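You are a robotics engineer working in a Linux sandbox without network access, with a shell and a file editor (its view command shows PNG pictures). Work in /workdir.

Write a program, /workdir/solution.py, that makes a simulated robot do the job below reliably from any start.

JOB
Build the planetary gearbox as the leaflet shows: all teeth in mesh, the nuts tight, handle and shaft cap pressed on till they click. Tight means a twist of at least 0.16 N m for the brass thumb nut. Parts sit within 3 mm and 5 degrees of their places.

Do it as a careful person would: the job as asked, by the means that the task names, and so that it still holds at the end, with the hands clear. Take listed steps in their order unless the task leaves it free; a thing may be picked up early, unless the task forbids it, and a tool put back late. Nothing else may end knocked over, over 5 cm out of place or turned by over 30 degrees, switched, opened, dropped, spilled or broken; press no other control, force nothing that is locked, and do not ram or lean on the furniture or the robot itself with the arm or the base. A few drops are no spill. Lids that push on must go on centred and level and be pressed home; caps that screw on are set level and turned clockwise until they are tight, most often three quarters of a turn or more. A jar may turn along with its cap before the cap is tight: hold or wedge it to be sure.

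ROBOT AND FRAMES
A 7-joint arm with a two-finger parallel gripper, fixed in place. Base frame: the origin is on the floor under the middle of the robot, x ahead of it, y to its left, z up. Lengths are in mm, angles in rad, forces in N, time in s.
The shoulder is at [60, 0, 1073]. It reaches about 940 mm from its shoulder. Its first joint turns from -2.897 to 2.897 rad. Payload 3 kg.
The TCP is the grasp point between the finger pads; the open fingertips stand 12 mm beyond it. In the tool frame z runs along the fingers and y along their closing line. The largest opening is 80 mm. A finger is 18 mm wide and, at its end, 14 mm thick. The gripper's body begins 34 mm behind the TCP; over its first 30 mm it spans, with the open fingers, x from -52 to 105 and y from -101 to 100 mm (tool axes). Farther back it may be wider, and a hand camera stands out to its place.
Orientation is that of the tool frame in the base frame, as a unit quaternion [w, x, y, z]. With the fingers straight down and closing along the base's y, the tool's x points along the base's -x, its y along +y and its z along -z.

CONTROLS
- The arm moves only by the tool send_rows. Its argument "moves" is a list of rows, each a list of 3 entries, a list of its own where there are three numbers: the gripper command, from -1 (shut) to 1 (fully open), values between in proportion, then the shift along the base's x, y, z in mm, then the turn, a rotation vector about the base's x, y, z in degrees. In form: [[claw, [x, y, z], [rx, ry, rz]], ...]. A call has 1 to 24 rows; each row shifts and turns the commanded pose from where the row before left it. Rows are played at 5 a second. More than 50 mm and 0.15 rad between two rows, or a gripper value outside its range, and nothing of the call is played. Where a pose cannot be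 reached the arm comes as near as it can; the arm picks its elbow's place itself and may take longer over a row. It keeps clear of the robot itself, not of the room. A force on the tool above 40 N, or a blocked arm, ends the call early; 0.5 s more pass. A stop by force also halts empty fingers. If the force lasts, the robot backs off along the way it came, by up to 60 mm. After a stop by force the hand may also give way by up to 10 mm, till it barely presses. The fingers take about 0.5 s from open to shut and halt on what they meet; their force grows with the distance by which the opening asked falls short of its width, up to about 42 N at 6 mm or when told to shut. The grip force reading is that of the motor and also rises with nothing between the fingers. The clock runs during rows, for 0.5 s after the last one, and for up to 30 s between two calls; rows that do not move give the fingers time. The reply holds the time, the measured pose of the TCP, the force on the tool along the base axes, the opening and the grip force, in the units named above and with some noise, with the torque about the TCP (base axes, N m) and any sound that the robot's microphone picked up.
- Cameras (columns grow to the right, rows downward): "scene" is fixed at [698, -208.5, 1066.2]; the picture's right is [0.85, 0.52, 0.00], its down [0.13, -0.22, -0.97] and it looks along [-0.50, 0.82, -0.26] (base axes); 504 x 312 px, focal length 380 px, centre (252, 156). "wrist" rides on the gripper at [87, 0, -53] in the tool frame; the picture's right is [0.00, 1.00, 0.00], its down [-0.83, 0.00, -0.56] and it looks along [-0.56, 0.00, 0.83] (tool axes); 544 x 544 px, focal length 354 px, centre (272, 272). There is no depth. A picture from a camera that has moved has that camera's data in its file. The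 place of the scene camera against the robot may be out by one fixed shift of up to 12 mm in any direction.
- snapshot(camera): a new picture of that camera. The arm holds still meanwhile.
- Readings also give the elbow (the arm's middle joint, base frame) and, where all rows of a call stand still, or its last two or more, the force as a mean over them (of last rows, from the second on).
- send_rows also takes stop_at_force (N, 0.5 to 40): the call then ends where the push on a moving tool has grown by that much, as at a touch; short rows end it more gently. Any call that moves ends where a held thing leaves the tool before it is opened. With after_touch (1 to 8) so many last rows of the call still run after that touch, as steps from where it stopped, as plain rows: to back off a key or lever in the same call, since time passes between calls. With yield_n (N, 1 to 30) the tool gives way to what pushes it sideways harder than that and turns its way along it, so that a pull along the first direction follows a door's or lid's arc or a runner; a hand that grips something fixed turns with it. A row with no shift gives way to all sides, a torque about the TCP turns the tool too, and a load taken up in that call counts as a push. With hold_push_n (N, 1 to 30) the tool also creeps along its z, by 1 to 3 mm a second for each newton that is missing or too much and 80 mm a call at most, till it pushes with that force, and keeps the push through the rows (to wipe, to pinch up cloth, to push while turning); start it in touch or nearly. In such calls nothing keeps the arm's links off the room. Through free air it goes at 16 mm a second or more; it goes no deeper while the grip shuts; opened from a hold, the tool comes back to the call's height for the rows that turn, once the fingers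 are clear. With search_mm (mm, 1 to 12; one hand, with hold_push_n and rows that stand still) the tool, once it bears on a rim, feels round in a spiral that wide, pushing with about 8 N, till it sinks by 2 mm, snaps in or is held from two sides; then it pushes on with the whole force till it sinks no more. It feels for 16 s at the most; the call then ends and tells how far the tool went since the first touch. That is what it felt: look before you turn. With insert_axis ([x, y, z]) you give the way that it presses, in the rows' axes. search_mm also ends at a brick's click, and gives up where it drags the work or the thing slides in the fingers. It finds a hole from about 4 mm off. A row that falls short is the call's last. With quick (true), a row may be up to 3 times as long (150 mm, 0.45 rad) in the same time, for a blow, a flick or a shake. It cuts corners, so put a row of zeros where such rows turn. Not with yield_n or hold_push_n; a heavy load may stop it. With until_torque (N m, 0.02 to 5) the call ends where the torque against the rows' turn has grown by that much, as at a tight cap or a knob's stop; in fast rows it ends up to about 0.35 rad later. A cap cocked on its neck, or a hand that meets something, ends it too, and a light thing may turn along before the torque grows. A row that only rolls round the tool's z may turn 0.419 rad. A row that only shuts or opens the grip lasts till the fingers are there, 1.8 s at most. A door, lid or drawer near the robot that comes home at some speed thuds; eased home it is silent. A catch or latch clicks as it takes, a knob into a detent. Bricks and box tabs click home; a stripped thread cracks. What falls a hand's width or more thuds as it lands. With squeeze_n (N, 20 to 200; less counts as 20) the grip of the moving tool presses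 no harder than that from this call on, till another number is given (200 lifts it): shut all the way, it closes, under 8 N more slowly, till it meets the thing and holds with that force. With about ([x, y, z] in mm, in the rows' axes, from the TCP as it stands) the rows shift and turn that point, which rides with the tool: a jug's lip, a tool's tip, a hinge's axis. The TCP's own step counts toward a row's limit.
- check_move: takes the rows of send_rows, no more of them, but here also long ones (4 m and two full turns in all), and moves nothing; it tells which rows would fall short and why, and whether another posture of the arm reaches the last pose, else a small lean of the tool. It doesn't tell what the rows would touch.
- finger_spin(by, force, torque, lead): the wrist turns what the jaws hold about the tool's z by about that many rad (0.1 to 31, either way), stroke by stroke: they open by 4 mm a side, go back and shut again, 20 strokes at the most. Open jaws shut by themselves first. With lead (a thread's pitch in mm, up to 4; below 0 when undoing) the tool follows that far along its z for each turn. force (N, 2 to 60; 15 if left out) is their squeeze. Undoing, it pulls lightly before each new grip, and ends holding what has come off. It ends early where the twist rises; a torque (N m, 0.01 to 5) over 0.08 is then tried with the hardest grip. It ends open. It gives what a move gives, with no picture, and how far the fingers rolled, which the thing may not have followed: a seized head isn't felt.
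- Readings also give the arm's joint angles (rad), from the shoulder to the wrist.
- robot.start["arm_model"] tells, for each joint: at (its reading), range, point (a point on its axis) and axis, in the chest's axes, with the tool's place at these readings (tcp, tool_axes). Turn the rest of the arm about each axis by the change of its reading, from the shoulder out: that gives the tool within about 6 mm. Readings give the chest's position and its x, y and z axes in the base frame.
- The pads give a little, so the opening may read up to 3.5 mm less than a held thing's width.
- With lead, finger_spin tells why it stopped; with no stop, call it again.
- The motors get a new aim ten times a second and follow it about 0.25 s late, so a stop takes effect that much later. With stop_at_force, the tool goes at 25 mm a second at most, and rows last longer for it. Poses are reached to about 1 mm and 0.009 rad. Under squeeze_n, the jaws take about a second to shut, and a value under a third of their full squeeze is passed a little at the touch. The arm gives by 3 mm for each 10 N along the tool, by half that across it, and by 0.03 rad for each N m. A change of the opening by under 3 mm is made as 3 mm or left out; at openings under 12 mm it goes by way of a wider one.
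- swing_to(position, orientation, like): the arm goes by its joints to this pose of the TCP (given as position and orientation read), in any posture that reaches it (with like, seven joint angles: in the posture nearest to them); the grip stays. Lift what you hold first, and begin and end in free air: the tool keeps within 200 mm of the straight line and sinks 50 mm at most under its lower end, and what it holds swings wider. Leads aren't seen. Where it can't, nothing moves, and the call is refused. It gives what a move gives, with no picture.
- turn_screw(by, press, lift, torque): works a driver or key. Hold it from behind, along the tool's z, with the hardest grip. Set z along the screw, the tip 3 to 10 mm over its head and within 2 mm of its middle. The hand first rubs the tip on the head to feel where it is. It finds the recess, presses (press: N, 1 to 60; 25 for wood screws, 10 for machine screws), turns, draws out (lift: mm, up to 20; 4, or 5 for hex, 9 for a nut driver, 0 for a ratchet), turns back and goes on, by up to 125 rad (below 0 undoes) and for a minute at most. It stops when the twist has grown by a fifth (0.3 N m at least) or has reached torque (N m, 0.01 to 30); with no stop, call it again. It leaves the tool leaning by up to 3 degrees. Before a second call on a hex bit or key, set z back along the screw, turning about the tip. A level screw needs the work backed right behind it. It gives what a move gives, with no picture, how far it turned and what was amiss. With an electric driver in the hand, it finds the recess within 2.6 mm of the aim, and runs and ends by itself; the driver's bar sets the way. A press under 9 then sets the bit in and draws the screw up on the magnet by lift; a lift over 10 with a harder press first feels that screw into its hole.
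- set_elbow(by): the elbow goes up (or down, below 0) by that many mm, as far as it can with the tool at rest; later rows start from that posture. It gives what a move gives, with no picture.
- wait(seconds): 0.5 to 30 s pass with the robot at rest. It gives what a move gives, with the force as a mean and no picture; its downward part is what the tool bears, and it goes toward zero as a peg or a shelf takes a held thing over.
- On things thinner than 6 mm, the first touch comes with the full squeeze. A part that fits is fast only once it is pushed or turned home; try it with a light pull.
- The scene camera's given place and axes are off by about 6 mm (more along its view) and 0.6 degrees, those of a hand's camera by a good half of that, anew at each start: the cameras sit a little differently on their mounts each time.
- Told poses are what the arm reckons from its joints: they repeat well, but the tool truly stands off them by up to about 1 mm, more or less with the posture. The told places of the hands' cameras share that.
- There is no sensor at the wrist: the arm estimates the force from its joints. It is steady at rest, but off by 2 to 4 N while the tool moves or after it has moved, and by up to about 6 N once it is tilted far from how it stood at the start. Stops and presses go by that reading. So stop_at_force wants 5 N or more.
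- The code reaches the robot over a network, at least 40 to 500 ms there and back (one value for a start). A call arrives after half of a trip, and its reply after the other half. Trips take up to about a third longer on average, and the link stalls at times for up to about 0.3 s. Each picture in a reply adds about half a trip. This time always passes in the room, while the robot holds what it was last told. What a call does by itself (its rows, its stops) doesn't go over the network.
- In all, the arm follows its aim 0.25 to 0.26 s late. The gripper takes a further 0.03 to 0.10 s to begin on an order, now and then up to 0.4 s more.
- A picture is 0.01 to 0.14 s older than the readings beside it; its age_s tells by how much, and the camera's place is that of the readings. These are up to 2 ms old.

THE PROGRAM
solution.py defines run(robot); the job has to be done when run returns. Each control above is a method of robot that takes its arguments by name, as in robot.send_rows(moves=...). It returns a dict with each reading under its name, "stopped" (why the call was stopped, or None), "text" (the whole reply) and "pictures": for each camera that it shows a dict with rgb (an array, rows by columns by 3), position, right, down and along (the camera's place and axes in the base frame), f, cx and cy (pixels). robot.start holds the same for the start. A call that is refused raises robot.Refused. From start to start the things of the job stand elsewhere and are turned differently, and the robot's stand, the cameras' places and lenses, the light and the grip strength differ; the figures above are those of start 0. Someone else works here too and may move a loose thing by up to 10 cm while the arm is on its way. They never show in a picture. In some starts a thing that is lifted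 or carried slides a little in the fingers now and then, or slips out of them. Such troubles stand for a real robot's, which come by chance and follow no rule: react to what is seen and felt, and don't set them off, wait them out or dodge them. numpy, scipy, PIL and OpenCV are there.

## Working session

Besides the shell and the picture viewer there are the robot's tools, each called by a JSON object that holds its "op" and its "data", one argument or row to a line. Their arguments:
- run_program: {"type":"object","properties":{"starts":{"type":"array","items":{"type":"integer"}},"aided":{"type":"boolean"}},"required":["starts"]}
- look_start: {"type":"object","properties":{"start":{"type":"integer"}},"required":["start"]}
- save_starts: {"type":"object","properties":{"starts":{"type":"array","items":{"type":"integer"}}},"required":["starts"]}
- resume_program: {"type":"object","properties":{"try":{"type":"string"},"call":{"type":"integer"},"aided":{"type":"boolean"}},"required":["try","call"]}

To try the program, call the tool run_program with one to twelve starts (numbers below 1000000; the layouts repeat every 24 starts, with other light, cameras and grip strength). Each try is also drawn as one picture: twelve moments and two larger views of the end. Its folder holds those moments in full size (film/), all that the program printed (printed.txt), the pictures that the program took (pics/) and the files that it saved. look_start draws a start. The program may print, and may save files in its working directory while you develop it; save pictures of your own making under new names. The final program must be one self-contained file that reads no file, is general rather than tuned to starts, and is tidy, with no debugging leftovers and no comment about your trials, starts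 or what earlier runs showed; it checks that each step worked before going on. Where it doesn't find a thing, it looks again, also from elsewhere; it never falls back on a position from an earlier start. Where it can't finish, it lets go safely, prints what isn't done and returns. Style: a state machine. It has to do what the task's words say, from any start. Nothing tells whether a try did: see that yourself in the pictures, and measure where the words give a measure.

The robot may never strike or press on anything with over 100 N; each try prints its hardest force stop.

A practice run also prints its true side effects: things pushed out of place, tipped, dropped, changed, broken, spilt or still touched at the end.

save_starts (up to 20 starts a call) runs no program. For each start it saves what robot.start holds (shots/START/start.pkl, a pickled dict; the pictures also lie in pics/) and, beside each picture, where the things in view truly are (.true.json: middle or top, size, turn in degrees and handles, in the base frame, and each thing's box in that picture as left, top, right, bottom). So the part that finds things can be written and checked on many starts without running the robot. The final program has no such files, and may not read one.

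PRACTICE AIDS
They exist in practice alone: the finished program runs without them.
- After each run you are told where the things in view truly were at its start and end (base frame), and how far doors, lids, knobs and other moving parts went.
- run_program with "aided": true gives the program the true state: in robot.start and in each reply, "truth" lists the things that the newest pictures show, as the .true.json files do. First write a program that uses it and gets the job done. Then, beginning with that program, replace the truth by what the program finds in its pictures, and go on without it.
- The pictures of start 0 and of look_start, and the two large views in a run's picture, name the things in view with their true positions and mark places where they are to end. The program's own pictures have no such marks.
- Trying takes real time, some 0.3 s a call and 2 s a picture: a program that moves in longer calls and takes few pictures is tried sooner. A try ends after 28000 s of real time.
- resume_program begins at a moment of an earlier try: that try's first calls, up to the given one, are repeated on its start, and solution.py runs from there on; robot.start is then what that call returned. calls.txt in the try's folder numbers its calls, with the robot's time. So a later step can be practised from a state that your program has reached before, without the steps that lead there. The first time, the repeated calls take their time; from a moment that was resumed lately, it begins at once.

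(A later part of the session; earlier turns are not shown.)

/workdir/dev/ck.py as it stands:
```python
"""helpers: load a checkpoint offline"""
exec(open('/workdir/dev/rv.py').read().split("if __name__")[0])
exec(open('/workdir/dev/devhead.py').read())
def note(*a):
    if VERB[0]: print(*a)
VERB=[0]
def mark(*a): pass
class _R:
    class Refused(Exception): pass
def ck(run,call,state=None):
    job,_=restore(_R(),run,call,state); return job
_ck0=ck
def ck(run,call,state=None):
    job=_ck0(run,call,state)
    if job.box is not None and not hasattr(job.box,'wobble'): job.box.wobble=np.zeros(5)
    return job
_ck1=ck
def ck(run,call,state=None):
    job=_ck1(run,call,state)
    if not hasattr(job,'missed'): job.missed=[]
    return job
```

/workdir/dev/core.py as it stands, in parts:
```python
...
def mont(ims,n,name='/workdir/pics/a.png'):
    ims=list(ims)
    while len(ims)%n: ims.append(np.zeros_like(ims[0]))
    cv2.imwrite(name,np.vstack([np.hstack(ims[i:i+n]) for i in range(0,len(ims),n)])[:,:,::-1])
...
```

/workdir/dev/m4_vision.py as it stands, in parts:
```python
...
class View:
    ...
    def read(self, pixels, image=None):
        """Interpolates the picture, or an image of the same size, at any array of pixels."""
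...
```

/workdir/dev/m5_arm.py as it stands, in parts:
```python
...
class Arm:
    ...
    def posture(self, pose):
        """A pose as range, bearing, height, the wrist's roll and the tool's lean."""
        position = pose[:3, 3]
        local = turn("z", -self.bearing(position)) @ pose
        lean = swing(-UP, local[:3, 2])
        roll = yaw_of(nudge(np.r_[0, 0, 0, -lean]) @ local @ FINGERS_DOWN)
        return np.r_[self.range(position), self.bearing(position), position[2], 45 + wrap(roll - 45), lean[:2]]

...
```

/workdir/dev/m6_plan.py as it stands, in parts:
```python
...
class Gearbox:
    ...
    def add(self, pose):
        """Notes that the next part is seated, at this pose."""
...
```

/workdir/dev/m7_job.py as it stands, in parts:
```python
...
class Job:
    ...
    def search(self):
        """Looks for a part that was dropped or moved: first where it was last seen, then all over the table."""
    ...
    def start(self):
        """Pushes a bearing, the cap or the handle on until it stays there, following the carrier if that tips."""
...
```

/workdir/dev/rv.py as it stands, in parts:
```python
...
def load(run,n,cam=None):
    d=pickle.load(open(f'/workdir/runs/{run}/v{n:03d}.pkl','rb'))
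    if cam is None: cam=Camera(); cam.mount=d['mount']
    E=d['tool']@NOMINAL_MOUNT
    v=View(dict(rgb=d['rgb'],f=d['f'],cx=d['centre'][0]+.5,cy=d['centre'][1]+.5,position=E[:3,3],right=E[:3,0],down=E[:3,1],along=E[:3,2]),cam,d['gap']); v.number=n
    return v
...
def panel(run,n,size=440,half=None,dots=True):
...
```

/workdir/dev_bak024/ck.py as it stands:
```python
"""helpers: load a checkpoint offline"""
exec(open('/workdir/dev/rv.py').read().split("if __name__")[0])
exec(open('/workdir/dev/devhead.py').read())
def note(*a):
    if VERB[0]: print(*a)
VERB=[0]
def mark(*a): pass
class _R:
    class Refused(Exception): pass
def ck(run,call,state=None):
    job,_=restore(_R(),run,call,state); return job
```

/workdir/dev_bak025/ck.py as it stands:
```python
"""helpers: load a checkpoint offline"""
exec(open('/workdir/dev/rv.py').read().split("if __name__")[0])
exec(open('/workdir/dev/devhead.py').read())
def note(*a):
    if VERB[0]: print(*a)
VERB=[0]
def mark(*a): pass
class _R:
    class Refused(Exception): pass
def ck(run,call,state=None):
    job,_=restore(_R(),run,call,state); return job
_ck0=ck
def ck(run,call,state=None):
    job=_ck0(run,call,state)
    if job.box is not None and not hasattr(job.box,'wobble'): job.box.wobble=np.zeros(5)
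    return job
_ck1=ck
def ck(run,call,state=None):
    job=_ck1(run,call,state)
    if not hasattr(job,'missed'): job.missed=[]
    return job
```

```bash
cd /workdir; cat > /tmp/j.py <<'E'
exec(open('/workdir/dev/ck.py').read())
import glob,os,sys
run=sys.argv[1]; a,b,stride=map(int,sys.argv[2:5])
fs=sorted(glob.glob(f'/workdir/runs/{run}/c[0-9]*.pkl'),key=os.path.getmtime); seen=set()
for f in fs[::stride]:
    n=os.path.basename(f)[1:-4]; c=int(n[:4]); st=n[5:]
    if not a<=c<=b or c in seen: continue
    seen.add(c)
    job=ck(run,c,st); r=job.arm.reply
    print(c,st[:6],np.round(r['joint angles'],2),'elbow',np.round(r['elbow']),'post',job.arm.posture(job.arm.pose).round())
E
python /tmp/j.py 027_start48 0 600 14; echo; python /tmp/j.py 027_start48 600 706 1; python - <<'E'
import pickle
d=pickle.load(open('/workdir/shots/0/start.pkl','rb')); print(d['arm_model']); print(d['text'][:1500])
E
python dev/lg.py 027_start48 660 697 -v | cut -c1-250 | grep -n "reach"
```

```text
0 find_f [ 0.91 -0.33  0.01  2.35  0.    1.12  0.92] elbow [  45.  -18. 1399.] post [ 446.   53. 1098.  -53.    0.   -0.]
64 approa [ 0.68  0.49 -0.1   2.16  0.11  0.49 -0.08] elbow [ 238.  133. 1312.] post [562.  33. 805.   0.   0.   0.]
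114 choose [ 1.21  0.38  0.04  2.01 -0.01  1.02  0.01] elbow [ 126.  182. 1336.] post [547.  71. 889.  -0.   0.  15.]
159 next_o [ 1.38  0.63  0.16  1.95 -0.22  0.44  0.15] elbow [  95.  251. 1279.] post [641.  89. 806.  -0.  -0.  -8.]
197 carry [ 0.9   0.69 -0.07  1.8   0.07  0.65 -0.05] elbow [ 229.  204. 1263.] post [650.  48. 800.   0.   0.  -0.]
239 choose [ 1.14  0.28 -0.14  2.16  0.04  0.96 -0.03] elbow [ 139.  147. 1354.] post [508.  58. 890.  -0.  -0.  15.]
276 set_do [ 1.55  0.67 -0.65  2.2   0.22  0.45  1.54] elbow [ 114.  247. 1280.] post [543.  46. 779. -88. -17.  -0.]
318 choose [ 1.42  0.45 -0.17  1.9   0.08  1.06 -0.05] elbow [ 106.  206. 1322.] post [574.  72. 891.  -0.  -0.  15.]
351 take [ 1.34  0.48 -0.29  2.42  0.46  0.3  -0.26] elbow [ 132.  205. 1317.] post [475.  56. 764.  -4.  -0.   0.]
388 search [ 0.5   0.49  0.34  2.13 -0.3   0.56  0.25] elbow [ 238.  128. 1315.] post [571.  49. 826.  -3.   0.  -0.]
454 make_w [ 0.4   0.53  0.3   1.61 -0.18  1.12  0.11] elbow [ 261.  111. 1305.] post [666.  37. 961.  -0.  -0.   5.]
543 take [ 0.28  0.43  0.16  2.49 -0.26  0.24  0.06] elbow [ 255.   68. 1326.] post [458.  28. 763.   7.   0.   0.]
586 approa [ 0.67  0.3   0.32  2.16 -0.11  0.96  0.09] elbow [ 174.  124. 1353.] post [508.  57. 890.  -0.   0.  15.]

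600 next_o [ 0.48  0.41  0.25  2.33 -0.26  0.42  0.18] elbow [ 227.  110. 1331.] post [517.  43. 808.   0.  -0.  -0.]
607 take [ 0.39  0.63  0.39  2.14 -0.52  0.47 -0.69] elbow [ 278.  122. 1284.] post [552.  47. 763.  60.   0.   1.]
609 carry [ 0.37  0.6   0.41  2.15 -0.5   0.49 -0.7 ] elbow [ 272.  117. 1292.] post [552.  47. 777.  60.   0.   1.]
612 search [ 0.48  0.67  0.54  1.83 -0.46  0.78 -0.86] elbow [ 264.  153. 1277.] post [643.  56. 848.  66.   0.   0.]
618 choose [ 0.61  0.37  0.37  2.06 -0.16  1.01  0.11] elbow [ 195.  132. 1340.] post [534.  56. 890.   0.  -0.  15.]
625 take [ 0.48  0.74  0.42  1.94 -0.51  0.57 -0.73] elbow [ 282.  155. 1255.] post [609.  52. 765.  60.   1.  -0.]
627 carry [ 0.47  0.71  0.44  1.95 -0.5   0.58 -0.74] elbow [ 279.  150. 1263.] post [609.  53. 778.  60.   1.  -1.]
632 next_o [ 0.38  0.5   0.41  2.19 -0.4   0.52 -0.51] elbow [ 251.  113. 1313.] post [551.  47. 809.  45.   0.  -0.]
638 take [ 1.1   1.05  0.3   1.33 -0.43  0.68  0.31] elbow [ 180.  290. 1163.] post [757.  76. 763.  -5.  -1.  -8.]
640 carry [ 1.09  1.02  0.31  1.35 -0.42  0.7   0.31] elbow [ 180.  287. 1173.] post [756.  76. 777.  -5.  -1.  -8.]
643 search [ 0.98  0.68  0.3   1.71 -0.35  0.66  0.45] elbow [ 185.  230. 1268.] post [697.  72. 859. -13.  -2.  -7.]
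649 choose [ 0.89  0.52  0.4   1.84 -0.21  1.09  0.14] elbow [ 175.  193. 1310.] post [588.  72. 890.  -0.   0.  15.]
655 take [ 1.06  0.97  0.28  1.48 -0.38  0.57  0.34] elbow [ 189.  278. 1185.] post [736.  74. 762.  -7.   1.  -9.]
657 carry [ 1.06  0.94  0.29  1.5  -0.37  0.59  0.34] elbow [ 189.  274. 1194.] post [735.  74. 776.  -7.   1.  -9.]
662 next_o [ 1.08  0.96  0.32  1.37 -0.38  0.74  0.19] elbow [ 181.  280. 1190.] post [755.  76. 806.   0.   0.  -7.]
668 take [ 0.26  0.75  0.34  1.88 -0.43  0.59 -0.92] elbow [ 316.   96. 1252.] post [624.  34. 766.  69.  -0.   0.]
670 carry [ 0.25  0.72  0.36  1.89 -0.41  0.61 -0.93] elbow [ 311.   93. 1260.] post [624.  34. 781.  69.  -0.   0.]
673 search [ 0.6   0.6   0.47  1.92 -0.4   0.72 -0.49] elbow [ 237.  166. 1292.] post [625.  60. 846.  43.  -0.   0.]
679 choose [ 0.67  0.31  0.38  2.14 -0.14  0.97  0.1 ] elbow [ 174.  130. 1350.] post [513.  60. 890.   0.  -0.  15.]
685 take [ 0.58  0.75  0.37  1.8  -0.37  0.78 -0.68] elbow [ 270.  174. 1252.] post [621.  53. 781.  52.   0.   7.]
687 carry [ 0.57  0.72  0.38  1.82 -0.36  0.8  -0.68] elbow [ 267.  170. 1260.] post [620.  53. 795.  52.   0.   7.]
692 next_o [ 0.69  0.25  0.18  2.7  -0.47  0.07  0.36] elbow [ 171.  112. 1359.] post [423.  56. 806.  -0.  -0.  -8.]
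698 choose [ 2.28  1.25 -1.13  1.46  1.18  1.19  2.07] elbow [ -86.  285. 1138.] post [706.  86. 818. 211.  -0.  -0.]
704 withdr [ 2.28  1.24 -1.14  1.47  1.17  1.2   2.07] elbow [ -86.  283. 1143.] post [706.  86. 828. 211.  -0.  -0.]
706 next_o [ 2.28  1.24 -1.14  1.47  1.17  1.2   2.07] elbow [ -86.  283. 1143.] post [706.  86. 828. 211.  -0.  -0.]
{'at': [1.06203, -0.40404, 0.53355, 2.42897, 0.22829, 1.07634, 1.44985], 'range': [[-2.86234, 2.86234], [-1.72788, 1.72788], [-2.86234, 2.86234], [0.10472, 3.03687], [-2.86234, 2.86234], [-0.57596, 3.12414], [-3.64774, 2.07694]], 'point': [[60.0, 0.0, 0.0], [60.0, 0.0, 0.0], [-0.5, -108.5, 290.6], [-5.3, -31.0, 318.5], [21.6, 344.6, 207.1], [21.6, 344.6, 207.1], [32.3, 432.0, 100.1]], 'axis': [[0.0, 0.0, 1.0], [-0.8734, 0.4871, 0.0], [-0.1915, -0.3434, 0.9195], [-0.9797, 0.0109, -0.2], [0.1066, 0.8739, -0.4744], [-0.9927, 0.1206, -0.0008], [0.0008, 0.0001, -1.0]], 'slides': [False, False, False, False, False, False, False], 'tcp': [32.4, 432.0, 0.1], 'tool_axes': [[-1.0, 0.0, -0.0008], [0.0, 1.0, 0.0001], [0.0008, 0.0001, -1.0]]}
clock: 0.0
position: [32.5, 432.1, 1073.2]
orientation: [0.0, 0.0, 1.0, 0.0]
force: [0.0, 0.0, 0.0]
ft_torque: [0.0, 0.0, 0.0]
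finger_gap: 80.1
gripper_force: 0.1
joint angles: [1.063, -0.405, 0.534, 2.429, 0.229, 1.077, 1.45]
elbow: [-4.9, -31.0, 1391.1]
chest position: [-0.0, -0.0, 1072.8]
chest axes: [[1.0, -0.0002, 0.0], [0.0002, 1.0, 0.0], [0.0, 0.0, 1.0]]
67:{} t1430.2 p[111.0, 704.0, 808.8] F[-0.7, 1.2, 0.2] gap33.2 q7 2.07 out of reach, approached as far as the arm can: row 2 (row 2: the arm would meet the robot's body; short by 0.0 mm and 0.07 rad)
68:{'stop_at_force': 8} t1431.1 p[111.0, 704.0, 808.9] F[-0.8, 1.2, 0.2] gap33.2 q7 2.07 out of reach, approached as far as the arm can: row 1 (row 1: joint 7 at its end (1 is at the shoulder); short by 4.0 mm and 0.05 rad)
70:{} t1432.7 p[111.0, 704.0, 818.5] F[-1.1, 1.2, -0.5] gap33.2 q7 2.07 out of reach, approached as far as the arm can: row 1 (row 1: the arm would meet the robot's body; short by 10.0 mm and 0.0 rad)
```

```bash
cd /workdir; python dev/lg.py 027_start48 692 698 -v | cut -c1-250; grep -h "out of reach" runs/025_start*/log.txt runs/027_start*/log.txt | grep -v "111.0, 70\|110.[78], 70" | sed -E 's/.*(p\[[^]]*\]).*(q7 \S+).*\((row.*)\).*/\1 \2 \3/' | cut -c1-170; python - <<'E'
import re,glob,numpy as np
q=[float(m) for f in glob.glob('/workdir/runs/025_start*/log.txt') for m in re.findall(r' q7 (\S+)',open(f).read())]
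print(np.percentile(q,[0,0.1,1,99,99.9,100]))
E
```

```text
===== next_one bridge 1413.1 call 692
REAL 1798711884.14 380.22
===== choose planet 1413.1 call 692
PLAN planet 13 ((9.7), array([794.68, 100.61, 774.26, 12. , -4.28, -5.58]))
PLAN planet 13 ((9.0), array([662.5 , 74.86, 769.39, 68.59, -14.05, 5.27]))
PLAN planet 13 ((0.2), array([705.81, 85.82, 774.45, -0.38, 0. , -0. ]))
===== approach planet 1413.1 call 692
{} t1422.2 p[110.4, 703.8, 821.1] F[-0.4, 1.8, -0.4] gap54.2 q7 0.25 
VIEW 207
RESIGHT [ 0.58 0.75 0.19 -0.03 -0.19 3.57] 0.32 [0.56]
{} t1428.4 p[111.0, 703.3, 809.3] F[-0.2, -0.6, -0.9] gap33.2 q7 2.08 
{} t1430.2 p[111.0, 704.0, 808.8] F[-0.7, 1.2, 0.2] gap33.2 q7 2.07 out of reach, approached as far as the arm can: row 2 (row 2: the arm would meet the robot's body; short by 0.0 mm and 0.07 rad)
{'stop_at_force': 8} t1431.1 p[111.0, 704.0, 808.9] F[-0.8, 1.2, 0.2] gap33.2 q7 2.07 out of reach, approached as far as the arm can: row 1 (row 1: joint 7 at its end (1 is at the shoulder); short by 4.0 mm and 0.05 rad)
SETBACK the fingers meet something on their way to it
{} t1432.7 p[111.0, 704.0, 818.5] F[-1.1, 1.2, -0.5] gap33.2 q7 2.07 out of reach, approached as far as the arm can: row 1 (row 1: the arm would meet the robot's body; short by 10.0 mm and 0.0 rad)
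p[-124.4, 331.4, 958.8] q7 0.16 row 3: the arm would meet the robot's body; short by 10.0 mm and 0.035 rad
p[-123.8, 331.3, 989.1] q7 0.18 row 1: the arm would meet the robot's body; short by 24.0 mm and 0.052 rad
p[-123.4, 331.2, 1018.9] q7 0.18 row 1: the arm would meet the robot's body; short by 24.0 mm and 0.07 rad
p[-178.3, 415.3, 1004.3] q7 0.03 row 5: the arm would meet the robot's body; short by 29.0 mm and 0.035 rad
p[-187.4, 429.3, 1034.5] q7 0.03 row 2: the arm would meet the robot's body; short by 30.0 mm and 0.017 rad
p[-193.4, 439.9, 1053.2] q7 0.02 row 2: the arm would meet the robot's body; short by 15.0 mm and 0.0 rad
p[361.9, 580.1, 850.5] q7 0.17 row 12: the arm is stretched; short by 25.0 mm and 0.0 rad
p[-146.8, 368.3, 956.7] q7 0.06 row 5: the arm would meet the robot's body; short by 8.0 mm and 0.017 rad
p[224.5, 389.2, 960.1] q7 -0.40 row 4: the arm would meet the robot's body; short by 30.0 mm and 0.07 rad
p[224.4, 389.2, 960.1] q7 -0.40 row 1: the arm would meet the robot's body; short by 7.0 mm and 0.0 rad
p[224.4, 389.2, 960.1] q7 -0.40 row 1: the arm would meet the robot's body; short by 30.0 mm and 0.07 rad
p[224.4, 389.2, 960.1] q7 -0.40 row 1: the arm would meet the robot's body; short by 7.0 mm and 0.0 rad
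p[224.4, 389.2, 960.1] q7 -0.40 row 1: the arm would meet the robot's body; short by 30.0 mm and 0.07 rad
p[224.4, 389.2, 960.1] q7 -0.40 row 1: the arm would meet the robot's body; short by 7.0 mm and 0.0 rad
p[224.4, 389.2, 960.1] q7 -0.40 row 1: the arm would meet the robot's body; short by 30.0 mm and 0.07 rad
p[224.5, 389.2, 960.1] q7 -0.40 row 1: the arm would meet the robot's body; short by 7.0 mm and 0.0 rad
p[224.4, 389.2, 960.1] q7 -0.40 row 1: the arm would meet the robot's body; short by 30.0 mm and 0.07 rad
p[224.4, 389.2, 960.1] q7 -0.40 row 1: the arm would meet the robot's body; short by 7.0 mm and 0.0 rad
p[224.4, 389.2, 960.1] q7 -0.40 row 1: the arm would meet the robot's body; short by 30.0 mm and 0.07 rad
p[224.4, 389.2, 960.1] q7 -0.40 row 1: the arm would meet the robot's body; short by 7.0 mm and 0.0 rad
p[224.5, 389.2, 960.1] q7 -0.40 row 1: the arm would meet the robot's body; short by 30.0 mm and 0.07 rad
p[224.5, 389.2, 960.1] q7 -0.40 row 1: the arm would meet the robot's body; short by 7.0 mm and 0.0 rad
p[224.5, 389.2, 960.1] q7 -0.40 row 1: the arm would meet the robot's body; short by 30.0 mm and 0.07 rad
p[224.5, 389.2, 960.1] q7 -0.40 row 1: the arm would meet the robot's body; short by 7.0 mm and 0.0 rad
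p[224.4, 389.2, 960.1] q7 -0.40 row 1: the arm would meet the robot's body; short by 30.0 mm and 0.07 rad
p[224.4, 389.2, 960.1] q7 -0.40 row 1: the arm would meet the robot's body; short by 7.0 mm and 0.0 rad
p[221.9, 391.3, 960.1] q7 -0.40 row 1: the arm would meet the robot's body; short by 20.0 mm and 0.052 rad
p[222.0, 391.3, 960.1] q7 -0.40 row 1: the arm would meet the robot's body; short by 7.0 mm and 0.0 rad
p[221.1, 392.5, 960.0] q7 -0.40 row 1: the arm would meet the robot's body; short by 23.0 mm and 0.052 rad
p[221.1, 392.5, 960.1] q7 -0.40 row 1: the arm would meet the robot's body; short by 7.0 mm and 0.0 rad
p[219.9, 393.0, 960.3] q7 -0.41 row 1: the arm would meet the robot's body; short by 23.0 mm and 0.052 rad
p[219.9, 393.1, 960.4] q7 -0.41 row 1: the arm would meet the robot's body; short by 7.0 mm and 0.0 rad
p[215.8, 397.7, 960.0] q7 -0.40 row 1: the arm would meet the robot's body; short by 18.0 mm and 0.035 rad
p[215.8, 397.8, 960.1] q7 -0.40 row 1: the arm would meet the robot's body; short by 7.0 mm and 0.0 rad
p[212.7, 401.2, 960.3] q7 -0.40 row 1: the arm would meet the robot's body; short by 19.0 mm and 0.035 rad
p[212.7, 401.2, 960.4] q7 -0.40 row 1: the arm would meet the robot's body; short by 7.0 mm and 0.0 rad
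p[212.1, 402.1, 960.2] q7 -0.40 row 1: the arm would meet the robot's body; short by 22.0 mm and 0.052 rad
p[212.1, 402.1, 960.1] q7 -0.40 row 1: the arm would meet the robot's body; short by 7.0 mm and 0.0 rad
[-3.44    -3.42474 -3.13     1.79     1.88     1.9    ]
```

```bash
cd /workdir; grep -l "224.5, 389.2" runs/027*/log.txt; grep -l "\-124.4, 331.4\|\-178.3, 415.3" runs/02[57]*/log.txt;  grep -l "361.9, 580.1" runs/02[57]*/log.txt; f=$(grep -l "224.5, 389.2" runs/027*/log.txt); n=$(grep -n "224.5, 389.2" $f | head -1 | cut -d: -f1); head -$n $f | grep -v "miss\|  seen" | tail -32 | cut -c1-170; tail -n +$n $f | grep -m3 "====="
```

```text
runs/027_start49/log.txt
runs/027_start102/log.txt
runs/027_start106/log.txt
VIEW 292
send_rows {} t1797.1 p[444.0, 325.5, 960.3] F[1.1, -1.1, -0.3] T[0.11, -0.07, 0.1] gap80.0 q7 -0.16 stops so far: 1, the hardest at 40 N
VIEW 293
send_rows {} t1799.6 p[233.3, 472.2, 960.1] F[1.5, 0.1, 0.6] T[0.02, 0.06, -0.15] gap80.0 q7 -0.10 stops so far: 1, the hardest at 40 N
VIEW 294
send_rows {} t1801.2 p[116.4, 499.7, 960.0] F[0.7, -1.4, 0.8] T[0.14, 0.15, 0.23] gap80.0 q7 -0.08 stops so far: 1, the hardest at 40 N
VIEW 295
send_rows {} t1802.6 p[-3.1, 499.5, 960.1] F[-0.5, -1.0, 1.3] T[0.11, 0.04, 0.04] gap80.0 q7 -0.06 stops so far: 1, the hardest at 40 N
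VIEW 296
send_rows {} t1804.3 p[6.0, 631.7, 960.5] F[1.7, 0.1, -0.5] T[0.07, 0.07, 0.08] gap80.0 q7 -0.14 stops so far: 1, the hardest at 40 N
VIEW 297
send_rows {} t1805.8 p[125.7, 629.2, 960.6] F[0.9, -0.9, 0.3] T[0.11, 0.15, 0.08] gap80.0 q7 -0.18 stops so far: 1, the hardest at 40 N
VIEW 298
send_rows {} t1807.5 p[271.7, 596.3, 959.6] F[0.5, -1.0, 0.3] T[0.07, -0.08, 0.06] gap80.0 q7 -0.21 stops so far: 1, the hardest at 40 N
VIEW 299
send_rows {} t1809.3 p[422.5, 518.8, 960.1] F[1.2, -0.6, -0.1] T[-0.11, 0.26, 0.19] gap80.0 q7 -0.25 stops so far: 1, the hardest at 40 N
VIEW 300
send_rows {} t1811.2 p[547.5, 403.2, 960.1] F[0.0, 0.1, 0.0] T[-0.07, 0.01, 0.21] gap80.0 q7 -0.29 stops so far: 1, the hardest at 40 N
VIEW 301
send_rows {} t1813.0 p[628.7, 278.3, 959.6] F[1.5, -0.1, -0.2] T[-0.06, 0.19, 0.0] gap80.0 q7 -0.32 stops so far: 1, the hardest at 40 N
VIEW 302
BOX [ 0.16 -0.26 -0.17  0.    0.   -0.12  0.    0.    0.  ] [0.88] angle 60.0 tip [0. 0. 0.]
DETECT handle []
send_rows {} t1821.0 p[476.6, -73.7, 959.9] F[0.6, 0.4, -0.9] T[0.0, 0.22, 0.1] gap80.0 q7 -0.22 stops so far: 1, the hardest at 40 N
VIEW 303
send_rows {} t1823.4 p[476.6, 75.1, 960.0] F[1.6, -0.6, -0.5] T[0.12, 0.19, 0.14] gap80.0 q7 -0.27 stops so far: 1, the hardest at 40 N
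VIEW 304
send_rows {} t1825.1 p[423.6, 214.5, 960.4] F[1.5, -0.9, -0.1] T[0.17, 0.19, -0.08] gap80.0 q7 -0.33 stops so far: 1, the hardest at 40 N
VIEW 305
send_rows {} t1827.0 p[302.7, 345.7, 960.7] F[0.5, -1.3, 0.3] T[-0.01, 0.1, -0.01] gap80.0 q7 -0.39 stops so far: 1, the hardest at 40 N
VIEW 306
send_rows {} t1828.4 p[224.5, 389.2, 960.1] F[1.0, -0.9, 0.8] T[0.03, 0.16, -0.11] gap80.0 q7 -0.40 out of reach, approached as far as the arm can: row 4 (row 4: the arm 
===== choose handle 1857.9 call 1010
===== make_way handle 1857.9 call 1010
===== search handle 1857.9 call 1010grep: warning: stray \ before -
```

```bash
cd /workdir; python /tmp/j.py 027_start49 690 1063 1; for s in 50 51 28 53 30 31 32 33 34 35; do python /tmp/j.py 025_start$s 0 900 6 | python -c "
import sys,re,numpy as np
J=np.array([[float(x) for x in re.search(r'\[(.*?)\]',l)[1].split()] for l in sys.stdin])
print($s,'q3',J[:,2].min(),J[:,2].max(),'q5',J[:,4].min(),J[:,4].max(),'q6',J[:,5].min())"; done
```

```text
690 carry [ 1.52  0.64 -0.01  1.94  0.03  0.57 -0.18] elbow [  73.  255. 1277.] post [616.  87. 789.   9.   1.   1.]
695 next_o [ 1.64  0.61 -0.04  1.89  0.04  0.64 -0.03] elbow [  46.  249. 1284.] post [633.  92. 818.   0.   0.  -0.]
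697 search [ 0.43  0.49  0.25  2.14 -0.24  0.54 -3.07] elbow [ 252.  110. 1314.] post [568.  40. 817. 185.  -0.   0.]
704 choose [ 1.01  0.19 -0.32  2.31  0.08  0.91 -0.06] elbow [ 155.  102. 1368.] post [467.  40. 890.  -0.   0.  15.]
710 choose [ 1.1   0.59 -0.47  2.04  0.46  0.61 -0.47] elbow [ 201.  195. 1294.] post [593.  36. 816.   9.   0.  -0.]
717 take [ 0.97  0.99 -0.45  1.43  0.35  1.44 -0.26] elbow [ 261.  231. 1186.] post [584.  36. 765.   4.  -1.  35.]
719 carry [ 1.    0.96 -0.49  1.44  0.36  1.46 -0.28] elbow [ 256.  232. 1193.] post [584.  36. 780.   4.  -1.  35.]
723 choose [ 0.36  0.56  0.55  2.36  0.97 -0.37 -0.97] elbow [ 258.  121. 1303.] post [547.  42. 812.  -0.   0. -28.]
730 take [ 1.27  0.63 -0.48  2.17  0.63  0.48 -0.45] elbow [ 169.  222. 1286.] post [545.  42. 769.   1.   0.  -0.]
732 carry [ 1.29  0.59 -0.5   2.18  0.6   0.5  -0.43] elbow [ 164.  216. 1294.] post [545.  42. 783.   1.   0.  -0.]
735 search [ 1.4   0.48 -0.47  2.18  0.58  0.33 -0.42] elbow [ 132.  201. 1320.] post [600.  51. 856.  -0.  -0. -14.]
747 choose [ 1.44  0.03 -0.55  2.3   0.01  1.16 -0.  ] elbow [ 113.   72. 1387.] post [439.  51. 960.  -1.   0.  20.]
749 choose [ 1.06  0.83 -0.63  1.7   0.63  0.82  0.4 ] elbow [ 239.  219. 1237.] post [669.  29. 819. -44.   0.  -0.]
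751 choose [ 1.38  0.88 -0.75  2.    0.99  0.13  1.07] elbow [ 170.  266. 1227.] post [656.  30. 826. -92. -16. -27.]
753 choose [ 1.06  0.86 -0.66  1.67  0.67  0.84  0.64] elbow [ 241.  222. 1229.] post [673.  28. 816. -58.  -0.  -0.]
755 choose [ 0.98  0.85 -0.57  1.65  0.58  0.82  0.16] elbow [ 255.  211. 1229.] post [680.  28. 812. -28.  -0.  -0.]
757 search [ 0.87  0.78 -0.42  1.71  0.45  0.74 -0.71] elbow [ 263.  190. 1245.] post [668.  28. 807.  25.   0.  -0.]
793 choose [ 0.96  0.48 -0.58  1.78  0.29  1.06 -0.19] elbow [ 215.  144. 1322.] post [632.  26. 959.   0.   0.   5.]
795 search [ 1.15  0.13 -0.2   2.86  0.18  0.16 -1.57] elbow [ 125.  105. 1376.] post [350.  52. 802.  83.  -0.   0.]
831 choose [ 0.97  0.48 -0.58  1.78  0.3   1.06 -0.18] elbow [ 215.  146. 1321.] post [632.  26. 958.  -0.   0.   5.]
833 search [ 0.89  0.79 -0.44  1.68  0.46  0.78 -0.29] elbow [ 261.  193. 1243.] post [676.  29. 816.   1.   0.  -0.]
892 search [ 1.02  0.53 -1.1   1.99  0.55  1.06 -0.34] elbow [ 223.  126. 1327.] post [578.   1. 956.  -1.   0.   5.]
928 choose [ 1.19  0.62 -0.87  1.74  0.51  1.13 -0.3 ] elbow [ 203.  186. 1300.] post [637.  26. 956.  -1.   0.   5.]
930 search [ 1.47  0.1  -0.6   2.84  0.26  0.23 -1.72] elbow [ 116.   93. 1381.] post [358.  46. 818.  88.   0.   0.]
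1010 choose [ 1.15  0.68 -1.28  1.98  0.7   1.15 -0.48] elbow [ 221.  166. 1304.] post [572.   1. 960.   0.  -0.   5.]
1048 choose [ 1.27  0.65 -0.97  1.75  0.57  1.15 -0.35] elbow [ 193.  198. 1297.] post [632.  26. 958.  -0.  -0.   5.]
1060 choose [ 1.56  0.81 -0.91  1.44  0.54  1.54 -0.31] elbow [ 128.  263. 1255.] post [635.  52. 958.  -0.   0.  20.]
1062 next_o [ 1.56  0.81 -0.91  1.44  0.54  1.54 -0.32] elbow [ 128.  263. 1254.] post [635.  52. 958.  -0.   0.  20.]
1063 report [ 1.56  0.81 -0.91  1.44  0.54  1.54 -0.32] elbow [ 128.  263. 1254.] post [635.  52. 958.  -0.   0.  20.]
50 q3 -0.56 0.15 q5 -0.16 0.79 q6 -0.15
51 q3 -0.32 0.42 q5 -0.55 0.39 q6 0.36
28 q3 -0.57 0.44 q5 -0.42 1.3 q6 0.16
53 q3 -0.03 0.87 q5 -0.56 0.22 q6 0.43
30 q3 -0.05 0.8 q5 -0.62 0.22 q6 0.19
31 q3 -0.27 0.47 q5 -0.32 0.26 q6 -0.32
32 q3 -0.81 0.09 q5 0.0 1.38 q6 0.1
33 q3 -0.13 0.6 q5 -0.48 0.2 q6 -0.22
34 q3 -0.28 0.51 q5 -0.36 0.43 q6 -0.14
35 q3 -0.06 0.5 q5 -0.43 0.2 q6 0.35
```

```bash
cd /workdir; cat dev/rv.py; sh() { python dev/lg.py 027_start$1 $2 $3 | grep -v "^BOX\|^REAL\|^{" | cut -c1-170 | awk -v n=$4 'NR<=n'; echo; }; sh 48 304 326 28; sh 99 260 282 24; sh 99 354 376 20;  sh 101 104 126 20; sh 101 445 461 20
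```

```text
"""rv.py RUN tag... : montage of marks (e.g. 017_hover) or plain views (17)"""
exec(open('/workdir/dev/core.py').read())
def load(run,n,cam=None):
    d=pickle.load(open(f'/workdir/runs/{run}/v{n:03d}.pkl','rb'))
    if cam is None: cam=Camera(); cam.mount=d['mount']
    E=d['tool']@NOMINAL_MOUNT
    v=View(dict(rgb=d['rgb'],f=d['f'],cx=d['centre'][0]+.5,cy=d['centre'][1]+.5,position=E[:3,3],right=E[:3,0],down=E[:3,1],along=E[:3,2]),cam,d['gap']); v.number=n
    return v
def marks(run,n):
    return [(f.split('_')[-1][:-4],)+pickle.load(open(f,'rb')) for f in sorted(glob.glob(f'/workdir/runs/{run}/m{n:03d}_*.pkl'))]
def panel(run,n,size=440,half=None,dots=True):
    v=load(run,n); ms=marks(run,n); pts=[];cols=[];centre=np.array([272,272.]);h=272
    if ms:
        _,_,mount,bodies=ms[-1]; v.camera.mount=mount; bodies=[(globals()[k],p) for k,p in bodies]
        for i,(S,P) in enumerate(bodies):
            if not dots: break
            o=Outline.of(v,S,P,bodies[:i]+bodies[i+1:],reach=3,most=260 if S.radius<30 else 500)
            if len(o.start): m,t=o.match(0*o.start[:,0],.8); pts+=list(o.start); cols+=[(0,255,0) if a>.25 else (255,0,255) for a in t]
        S,P=bodies[-1]; centre=v.project(apply(P,S.middle)); h=half or np.clip(S.radius*7+40,110,272)
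        if h>=272: centre=np.array([272,272.])
    im=draw(v,np.array(pts+[[-99,-99]]),size,half=h,centre=centre,cols=cols+[(0,0,0)])
    cv2.putText(im,f'{n} '+(ms[-1][0] if ms else ''),(4,16),0,.55,(255,255,255),2); return im
if __name__=='__main__':
    run=sys.argv[1]; a=sys.argv[2:]; dots='-n' not in a; half=272 if '-w' in a else None
    ns=[int(x) for x in a if x[0]!='-']
    k=3 if len(ns) in(1,2,3,5,6,9) else 4
    mont([panel(run,n,440 if k==3 else 330,half,dots) for n in ns],min(k,len(ns)))
===== search collar 567.7 call 306
SETBACK it cannot be found
VIEW 79
VIEW 80
VIEW 81
 seen collar [272.9 653.6 747.95] 0.79 (array([273.26, 651.66, 751.24]), 90, np.True_)
DETECT collar [(array([273.26, 651.66, 751.24]), 90)]
===== choose collar 576.0 call 312
PLAN collar 13 None
PLAN collar 7 None
===== make_way collar 576.0 call 312
===== search collar 576.0 call 312
SETBACK it cannot be found
VIEW 82
VIEW 83
VIEW 84
 seen collar [273.32 652.95 747.95] 0.63 (array([273.34, 651.48, 751.19]), 90, np.True_)
DETECT collar [(array([273.34, 651.48, 751.19]), 90)]
===== choose collar 588.4 call 318
PLAN collar 13 None
PLAN collar 7 None
===== make_way collar 588.4 call 318
===== search collar 588.4 call 318
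SETBACK it cannot be found
VIEW 85
VIEW 86
VIEW 87
 seen collar [271.4 652.78 747.95] 0.52 (array([265.52, 650.22, 751.13]), 90, np.True_)

===== search nut 459.5 call 262
SETBACK it cannot be found
VIEW 70
VIEW 71
VIEW 72
 seen nut [542.6 645.5 760.01] 0.80 (array([542.99, 644.7 , 765.54]), 180, np.True_)
DETECT nut [(array([542.99, 644.7 , 765.54]), 180)]
===== choose nut 470.4 call 268
PLAN nut 13 None
PLAN nut 7 None
===== make_way nut 470.4 call 268
===== search nut 470.4 call 268
SETBACK it cannot be found
VIEW 73
VIEW 74
VIEW 75
 seen nut [542.98 644.7 760.01] 0.68 (array([542.96, 644.85, 765.43]), 180, np.True_)
DETECT nut [(array([542.96, 644.85, 765.43]), 180)]
===== choose nut 483.9 call 274
PLAN nut 13 None
PLAN nut 7 None
===== make_way nut 483.9 call 274
===== search nut 483.9 call 274
SETBACK it cannot be found

===== search crank 639.1 call 356
SETBACK it cannot be found
VIEW 95
VIEW 96
VIEW 97
 seen crank [567.1 533.1 748.01] 0.77 (array([564.56, 533.81, 746.41]), 26, np.True_)
DETECT crank [(array([564.56, 533.81, 746.41]), 26)]
===== choose crank 647.0 call 362
PLAN crank 13 None
PLAN crank 7 None
===== make_way crank 647.0 call 362
===== search crank 647.0 call 362
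SETBACK it cannot be found
VIEW 98
VIEW 99
VIEW 100
 seen crank [566.15 532.3 748.01] 0.67 (array([564.45, 533.67, 746.67]), 26, np.True_)
DETECT crank [(array([564.45, 533.67, 746.67]), 26)]
===== choose crank 656.3 call 368
PLAN crank 13 None

===== search crank 197.6 call 106
SETBACK it cannot be found
VIEW 33
VIEW 34
VIEW 35
 seen crank [509.9 382.1 759.99] 0.75 (array([511. , 383.27, 747.94]), 0, np.True_)
DETECT crank [(array([511. , 383.27, 747.94]), 0)]
===== choose crank 206.5 call 112
PLAN crank 13 None
PLAN crank 7 None
===== make_way crank 206.5 call 112
===== search crank 206.5 call 112
SETBACK it cannot be found
VIEW 36
VIEW 37
VIEW 38
 seen crank [509.04 383.27 759.99] 0.65 (array([510.76, 382.97, 748.14]), 0, np.True_)
DETECT crank [(array([510.76, 382.97, 748.14]), 0)]
===== choose crank 219.3 call 118
PLAN crank 13 None

===== choose carrier 925.2 call 447
PLAN carrier 13 None
PLAN carrier 7 None
===== make_way carrier 925.2 call 447
===== search carrier 925.2 call 447
SETBACK it cannot be found
VIEW 120
VIEW 121
VIEW 122
 seen carrier [376.32 568.37 759.99] 0.72 (array([378.55, 570.46, 751.95]), 0, np.True_)
DETECT carrier [(array([378.55, 570.46, 751.95]), 0)]
===== choose carrier 938.2 call 453
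PLAN carrier 13 None
PLAN carrier 7 None
===== make_way carrier 938.2 call 453
===== search carrier 938.2 call 453
SETBACK it cannot be found
VIEW 123
VIEW 124
VIEW 125
```

```bash
cd /workdir; cat > /tmp/m.py <<'E'
exec(open('/workdir/dev/rv.py').read().split("if __name__")[0])
items=[a.split(':') for a in sys.argv[1:]]
ims=[]
for r,n in items:
    im=panel(r if '_' in r else '027_start'+r,int(n),400,272,False); cv2.putText(im,r,(300,16),0,.55,(255,255,0),2); ims.append(im)
mont(ims,3 if len(ims)<10 else 4)
E
python /tmp/m.py 48:79 99:70 99:95 101:33 101:120 48:80; sh() { python dev/lg.py 027_start$1 $2 $3 | grep -v "^BOX\|^REAL\|^{" | cut -c1-150 | awk -v n=$4 'NR<=n'; echo; }; sh 99 620 682 16; sh 101 564 694 50 | grep -v VIEW; sh 107 104 131 22 | tail -14; sh 107 394 458 14; sh 107 613 640 20
```

```text
===== search carrier 1169.5 call 621
SETBACK it cannot be found
VIEW 165
VIEW 166
VIEW 167
 seen carrier [544.6 643.6 760.01] 0.19 (array([543.34, 654.47, 762.54]), 58, np.False_)
 seen carrier [374.6 663.6 748.01] 0.27 (array([369.45, 646.15, 751.46]), 0, np.False_)
 seen carrier [350.6 713.6 748.01] 0.19 (array([350.51, 701.96, 751.83]), 44, np.False_)
 seen carrier [462.6 499.6 784.01] 0.17 (array([479.08, 466.88, 780.01]), 26, np.True_)
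DETECT carrier []
VIEW 168
VIEW 169
VIEW 170
 seen carrier [552.6 647.6 748.01] 0.18 (array([543.47, 641.71, 749.49]), 44, np.False_)
 seen carrier [508.6 483.6 748.01] 0.18 (array([496.24, 479.07, 755.5 ]), 36, np.False_)
 seen carrier [372.6 663.6 748.01] 0.26 (array([369.33, 645.48, 748.03]), 0, np.False_)

===== search nut 1172.7 call 566
SETBACK it cannot be found
 seen nut [376.6 566.4 819.99] 0.25 (array([374.02, 567.32, 818.83]), 0, np.True_)
 seen nut [334.6 578.4 819.99] 0.36 (array([344.69, 584.26, 820.06]), 101, np.True_)
 seen nut [398.6 570.4 771.99] 0.35 (array([406.85, 574.71, 752.62]), 0, np.False_)
 seen nut [308.6 558.4 819.99] 0.27 (array([309.57, 557.74, 807.96]), 42, np.True_)
 seen nut [332.6 550.4 795.99] 0.14 (array([340.63, 548.7 , 778.18]), 0, np.True_)
 seen nut [320.6 564.4 807.99] 0.28 (array([324.1 , 554.82, 812.88]), 133, np.True_)
 seen nut [308.6 592.4 807.99] 0.25 (array([315.15, 585.78, 793.17]), 58, np.True_)
DETECT nut [(array([344.69, 584.26, 820.06]), 101)]
===== choose nut 1184.0 call 572
PLAN nut 13 ((123.5), array([641.06, 64.36, 822.24, -22.9 , -8.95, -21.19]))
===== approach nut 1184.0 call 572
RESIGHT [ 0.39 -1.84 2.16 -2.92 3.53 1.4 ] 0.29 [-0.]
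===== search nut 1214.2 call 574
SETBACK it cannot be found
 seen nut [353.96 560.08 819.99] 0.26 (array([358.88, 566.59, 822.25]), 108, np.True_)
 seen nut [327.96 540.08 819.99] 0.25 (array([324.42, 541.9 , 812.03]), 54, np.True_)
 seen nut [325.96 576.08 807.99] 0.05 (array([334.78, 582.54, 808.44]), 90, np.True_)
 seen nut [243.96 550.08 759.99] 0.0 False
 seen nut [245.96 550.08 759.99] 0.0 False
 seen nut [339.96 504.08 819.99] 0.21 (array([350.8 , 506.13, 817.93]), 90, np.True_)
 seen nut [257.96 608.08 819.99] 0.20 (array([250.94, 614.66, 797.6 ]), 0, np.False_)
DETECT nut []
 seen nut [ 99.96 512.08 783.99] 0.26 (array([ 94.42, 508.13, 773.93]), 35, np.True_)
 seen nut [327.96 540.08 819.99] 0.22 (array([324.14, 542.22, 812.65]), 54, np.True_)
 seen nut [151.96 514.08 819.99] 0.39 (array([141.48, 512.48, 823. ]), 133, np.False_)
 seen nut [133.96 514.08 807.99] 0.28 (array([137.43, 508.93, 804.39]), 41, np.False_)
 seen nut [117.96 512.08 795.99] 0.36 (array([110.29, 511.62, 801.26]), 130, np.False_)
 seen nut [351.96 560.08 819.99] 0.13 (array([358.67, 566.39, 823.1 ]), 108, np.True_)
 seen nut [319.96 570.08 819.99] 0.08 (array([329.57, 577.35, 814.25]), 118, np.True_)
DETECT nut []

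VIEW 35
VIEW 36
 seen cap [494.8 427.4 759.93] 0.67 (array([500.07, 429.58, 756.8 ]), 90, np.True_)
DETECT cap [(array([500.07, 429.58, 756.8 ]), 90)]
===== choose cap 224.5 call 117
PLAN cap 13 None
PLAN cap 7 None
===== make_way cap 224.5 call 117
===== search cap 224.5 call 117
SETBACK it cannot be found
VIEW 37
VIEW 38
VIEW 39

===== carry nut 786.5 call 394
wait {'seconds': 2} t794.8 p[491.3, 585.5, 852.4] F[-0.2, -0.3, -2.6] T[0.09, 0.13, 0.05] gap51.7 q7 -1.50 mean force: [-0.17, -0.3, -2.54]
TESTDROP nut from foot 89
TRUTH dropped nut []
DROPPED
===== search nut 794.8 call 397
SETBACK it cannot be found
VIEW 101
VIEW 102
VIEW 103
 seen nut [501.3 505.5 795.93] 0.26 (array([507.06, 502.78, 777.62]), 0, np.False_)
 seen nut [415.3 611.5 747.93] 0.0 False
 seen nut [407.3 517.5 747.93] 0.0 False
 seen nut [407.3 519.5 747.93] 0.0 False

===== search sun 1212.9 call 614
SETBACK it cannot be found
VIEW 167
VIEW 168
VIEW 169
 seen sun [513.1 577.9 759.93] 0.66 (array([519.38, 568.85, 764.11]), 109, np.True_)
DETECT sun [(array([519.38, 568.85, 764.11]), 109)]
===== choose sun 1222.5 call 620
PLAN sun 13 None
PLAN sun 7 None
===== make_way sun 1222.5 call 620
===== search sun 1222.5 call 620
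SETBACK it cannot be found
VIEW 170
VIEW 171
VIEW 172
 seen sun [513.39 578.88 759.93] 0.21 (array([525.3 , 571.44, 750.46]), 90, np.False_)
DETECT sun []
VIEW 173
VIEW 174
```

View /workdir/pics/a.png

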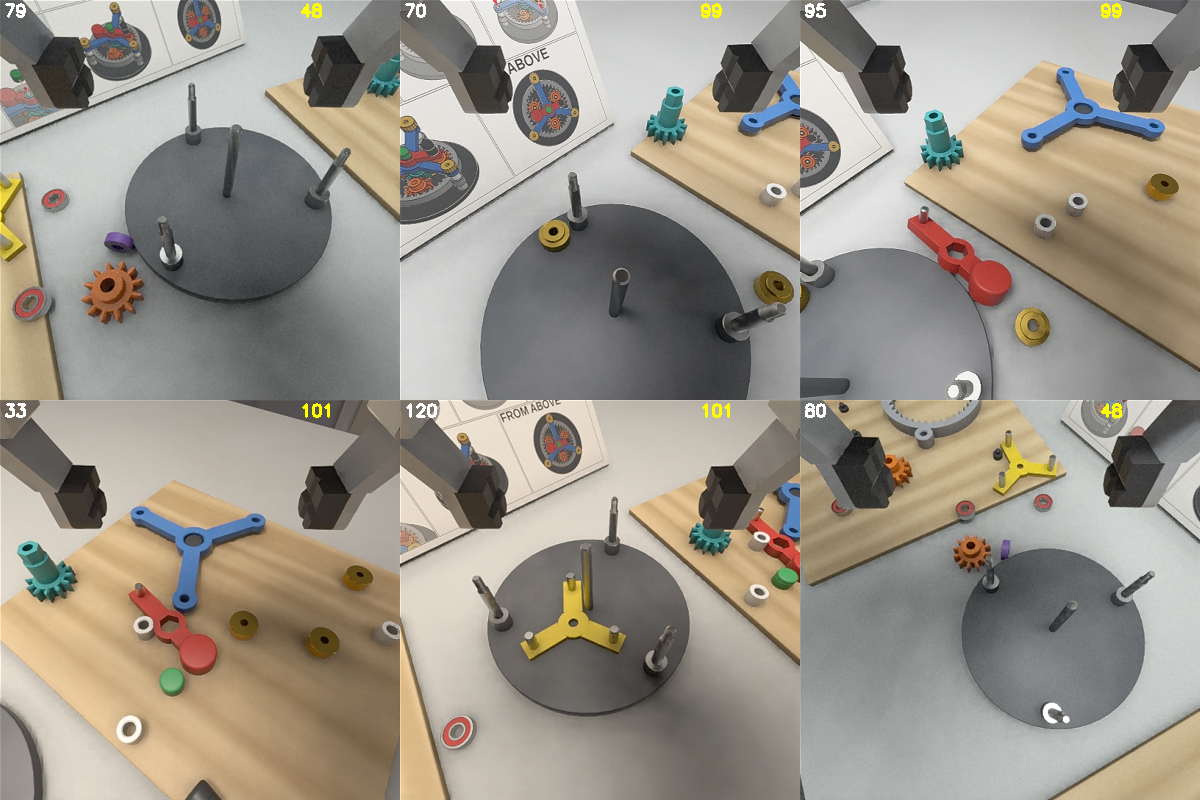

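```bash
cd /workdir; for a in "101 564 570" "101 877 882" "48 385 392" "49 730 740" "49 274 280" "104 715 720"; do set -- $a; python dev/lg.py 027_start$1 $2 $3 | grep -m3 "VIEW" | tr '\n' ' '; echo $a; done; grep -h "TRUTH dropped nut" runs/027_start101/log.txt | tail -1;  grep -h "TRUTH dropped crank\|TRUTH recovered crank" runs/027_start{49,104}/log.txt
```

```text
VIEW 149 VIEW 150 VIEW 151 101 564 570
VIEW 271 VIEW 272 VIEW 273 101 877 882
VIEW 101 VIEW 102 VIEW 103 48 385 392
VIEW 188 VIEW 189 VIEW 190 49 730 740
VIEW 71 VIEW 72 VIEW 73 49 274 280
VIEW 169 VIEW 170 VIEW 171 104 715 720
TRUTH dropped nut [([226.0, 655.0, 754.0], 180)]
TRUTH dropped crank [([506.0, 437.0, 752.0], 168)]
TRUTH recovered crank [([505.0, 437.0, 766.0], 168)]
TRUTH dropped crank [([500.0, 356.0, 752.0], 168)]
TRUTH recovered crank [([500.0, 356.0, 766.0], 168)]
```

```bash
cd /workdir; python /tmp/m.py 99:165 101:149 101:271 107:101 107:167 107:35 48:101 49:188 49:71; python dev/lg.py 027_start49 274 284 | grep -v "^{" | cut -c1-150;  python dev/lg.py 027_start48 385 420 | grep -v "^{\|VIEW" | cut -c1-150 | head -20
```

```text
===== search crank 455.2 call 275
SETBACK it cannot be found
VIEW 71
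VIEW 72
VIEW 73
BOX [ 0.01 -0.13 -0.02 -0.01 0.01 -0.02 0. 0. 0. ] [0.83] angle 60.0 tip [0. 0. 0.]
 seen crank [503.4 435.3 759.83] 0.64 (array([505.76, 437.04, 753.66]), 15, np.False_)
DETECT crank [(array([505.76, 437.04, 753.66]), 15)]
===== choose crank 462.8 call 281
PLAN crank 13 None
PLAN crank 7 ((16.0), array([649.35, 43.62, 775.03, -17.69, 0.4 , -7.04]))
===== approach crank 462.8 call 281
VIEW 74
RESIGHT [-0.19 -0.18 0.06 -1.64 1.4 -0. ] 0.73 [0.82]
VIEW 75
DOWN [-0.21 -0.2 0.3 -1.4 0.9 -0.07] 0.63 [505.55 436.84 753.96]
===== carry handle 742.8 call 385
wait {'seconds': 2} t747.6 p[436.0, 430.2, 825.7] F[1.1, 0.8, -0.6] T[-0.01, 0.02, 0.34] gap52.5 q7 0.25 mean force: [1.15, 0.69, -0.62]
TESTDROP handle from foot 182
TRUTH dropped handle []
DROPPED
===== search handle 747.6 call 388
SETBACK it cannot be found
BOX [ 0.12 0.2 -0.01 -0. -0. -0.02 0. 0. 0. ] [0.78] angle 60.0 tip [0. 0. 0.]
 seen handle [286. 280.2 807.95] 0.17 (array([267.52, 277.74, 816.01]), 90, np.False_)
 seen handle [488. 382.2 771.95] 0.76 (array([488.76, 382.16, 771.65]), 180, np.True_)
DETECT handle [(array([488.76, 382.16, 771.65]), 180)]
===== choose handle 756.2 call 394
PLAN handle 13 None
PLAN handle 7 None
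===== make_way handle 756.2 call 394
===== search handle 756.2 call 394
SETBACK it cannot be found
 seen handle [486.69 382.15 771.95] 0.62 (array([488.23, 382.13, 772.52]), 180, np.True_)
DETECT handle [(array([488.23, 382.13, 772.52]), 180)]
===== choose handle 782.6 call 400
```

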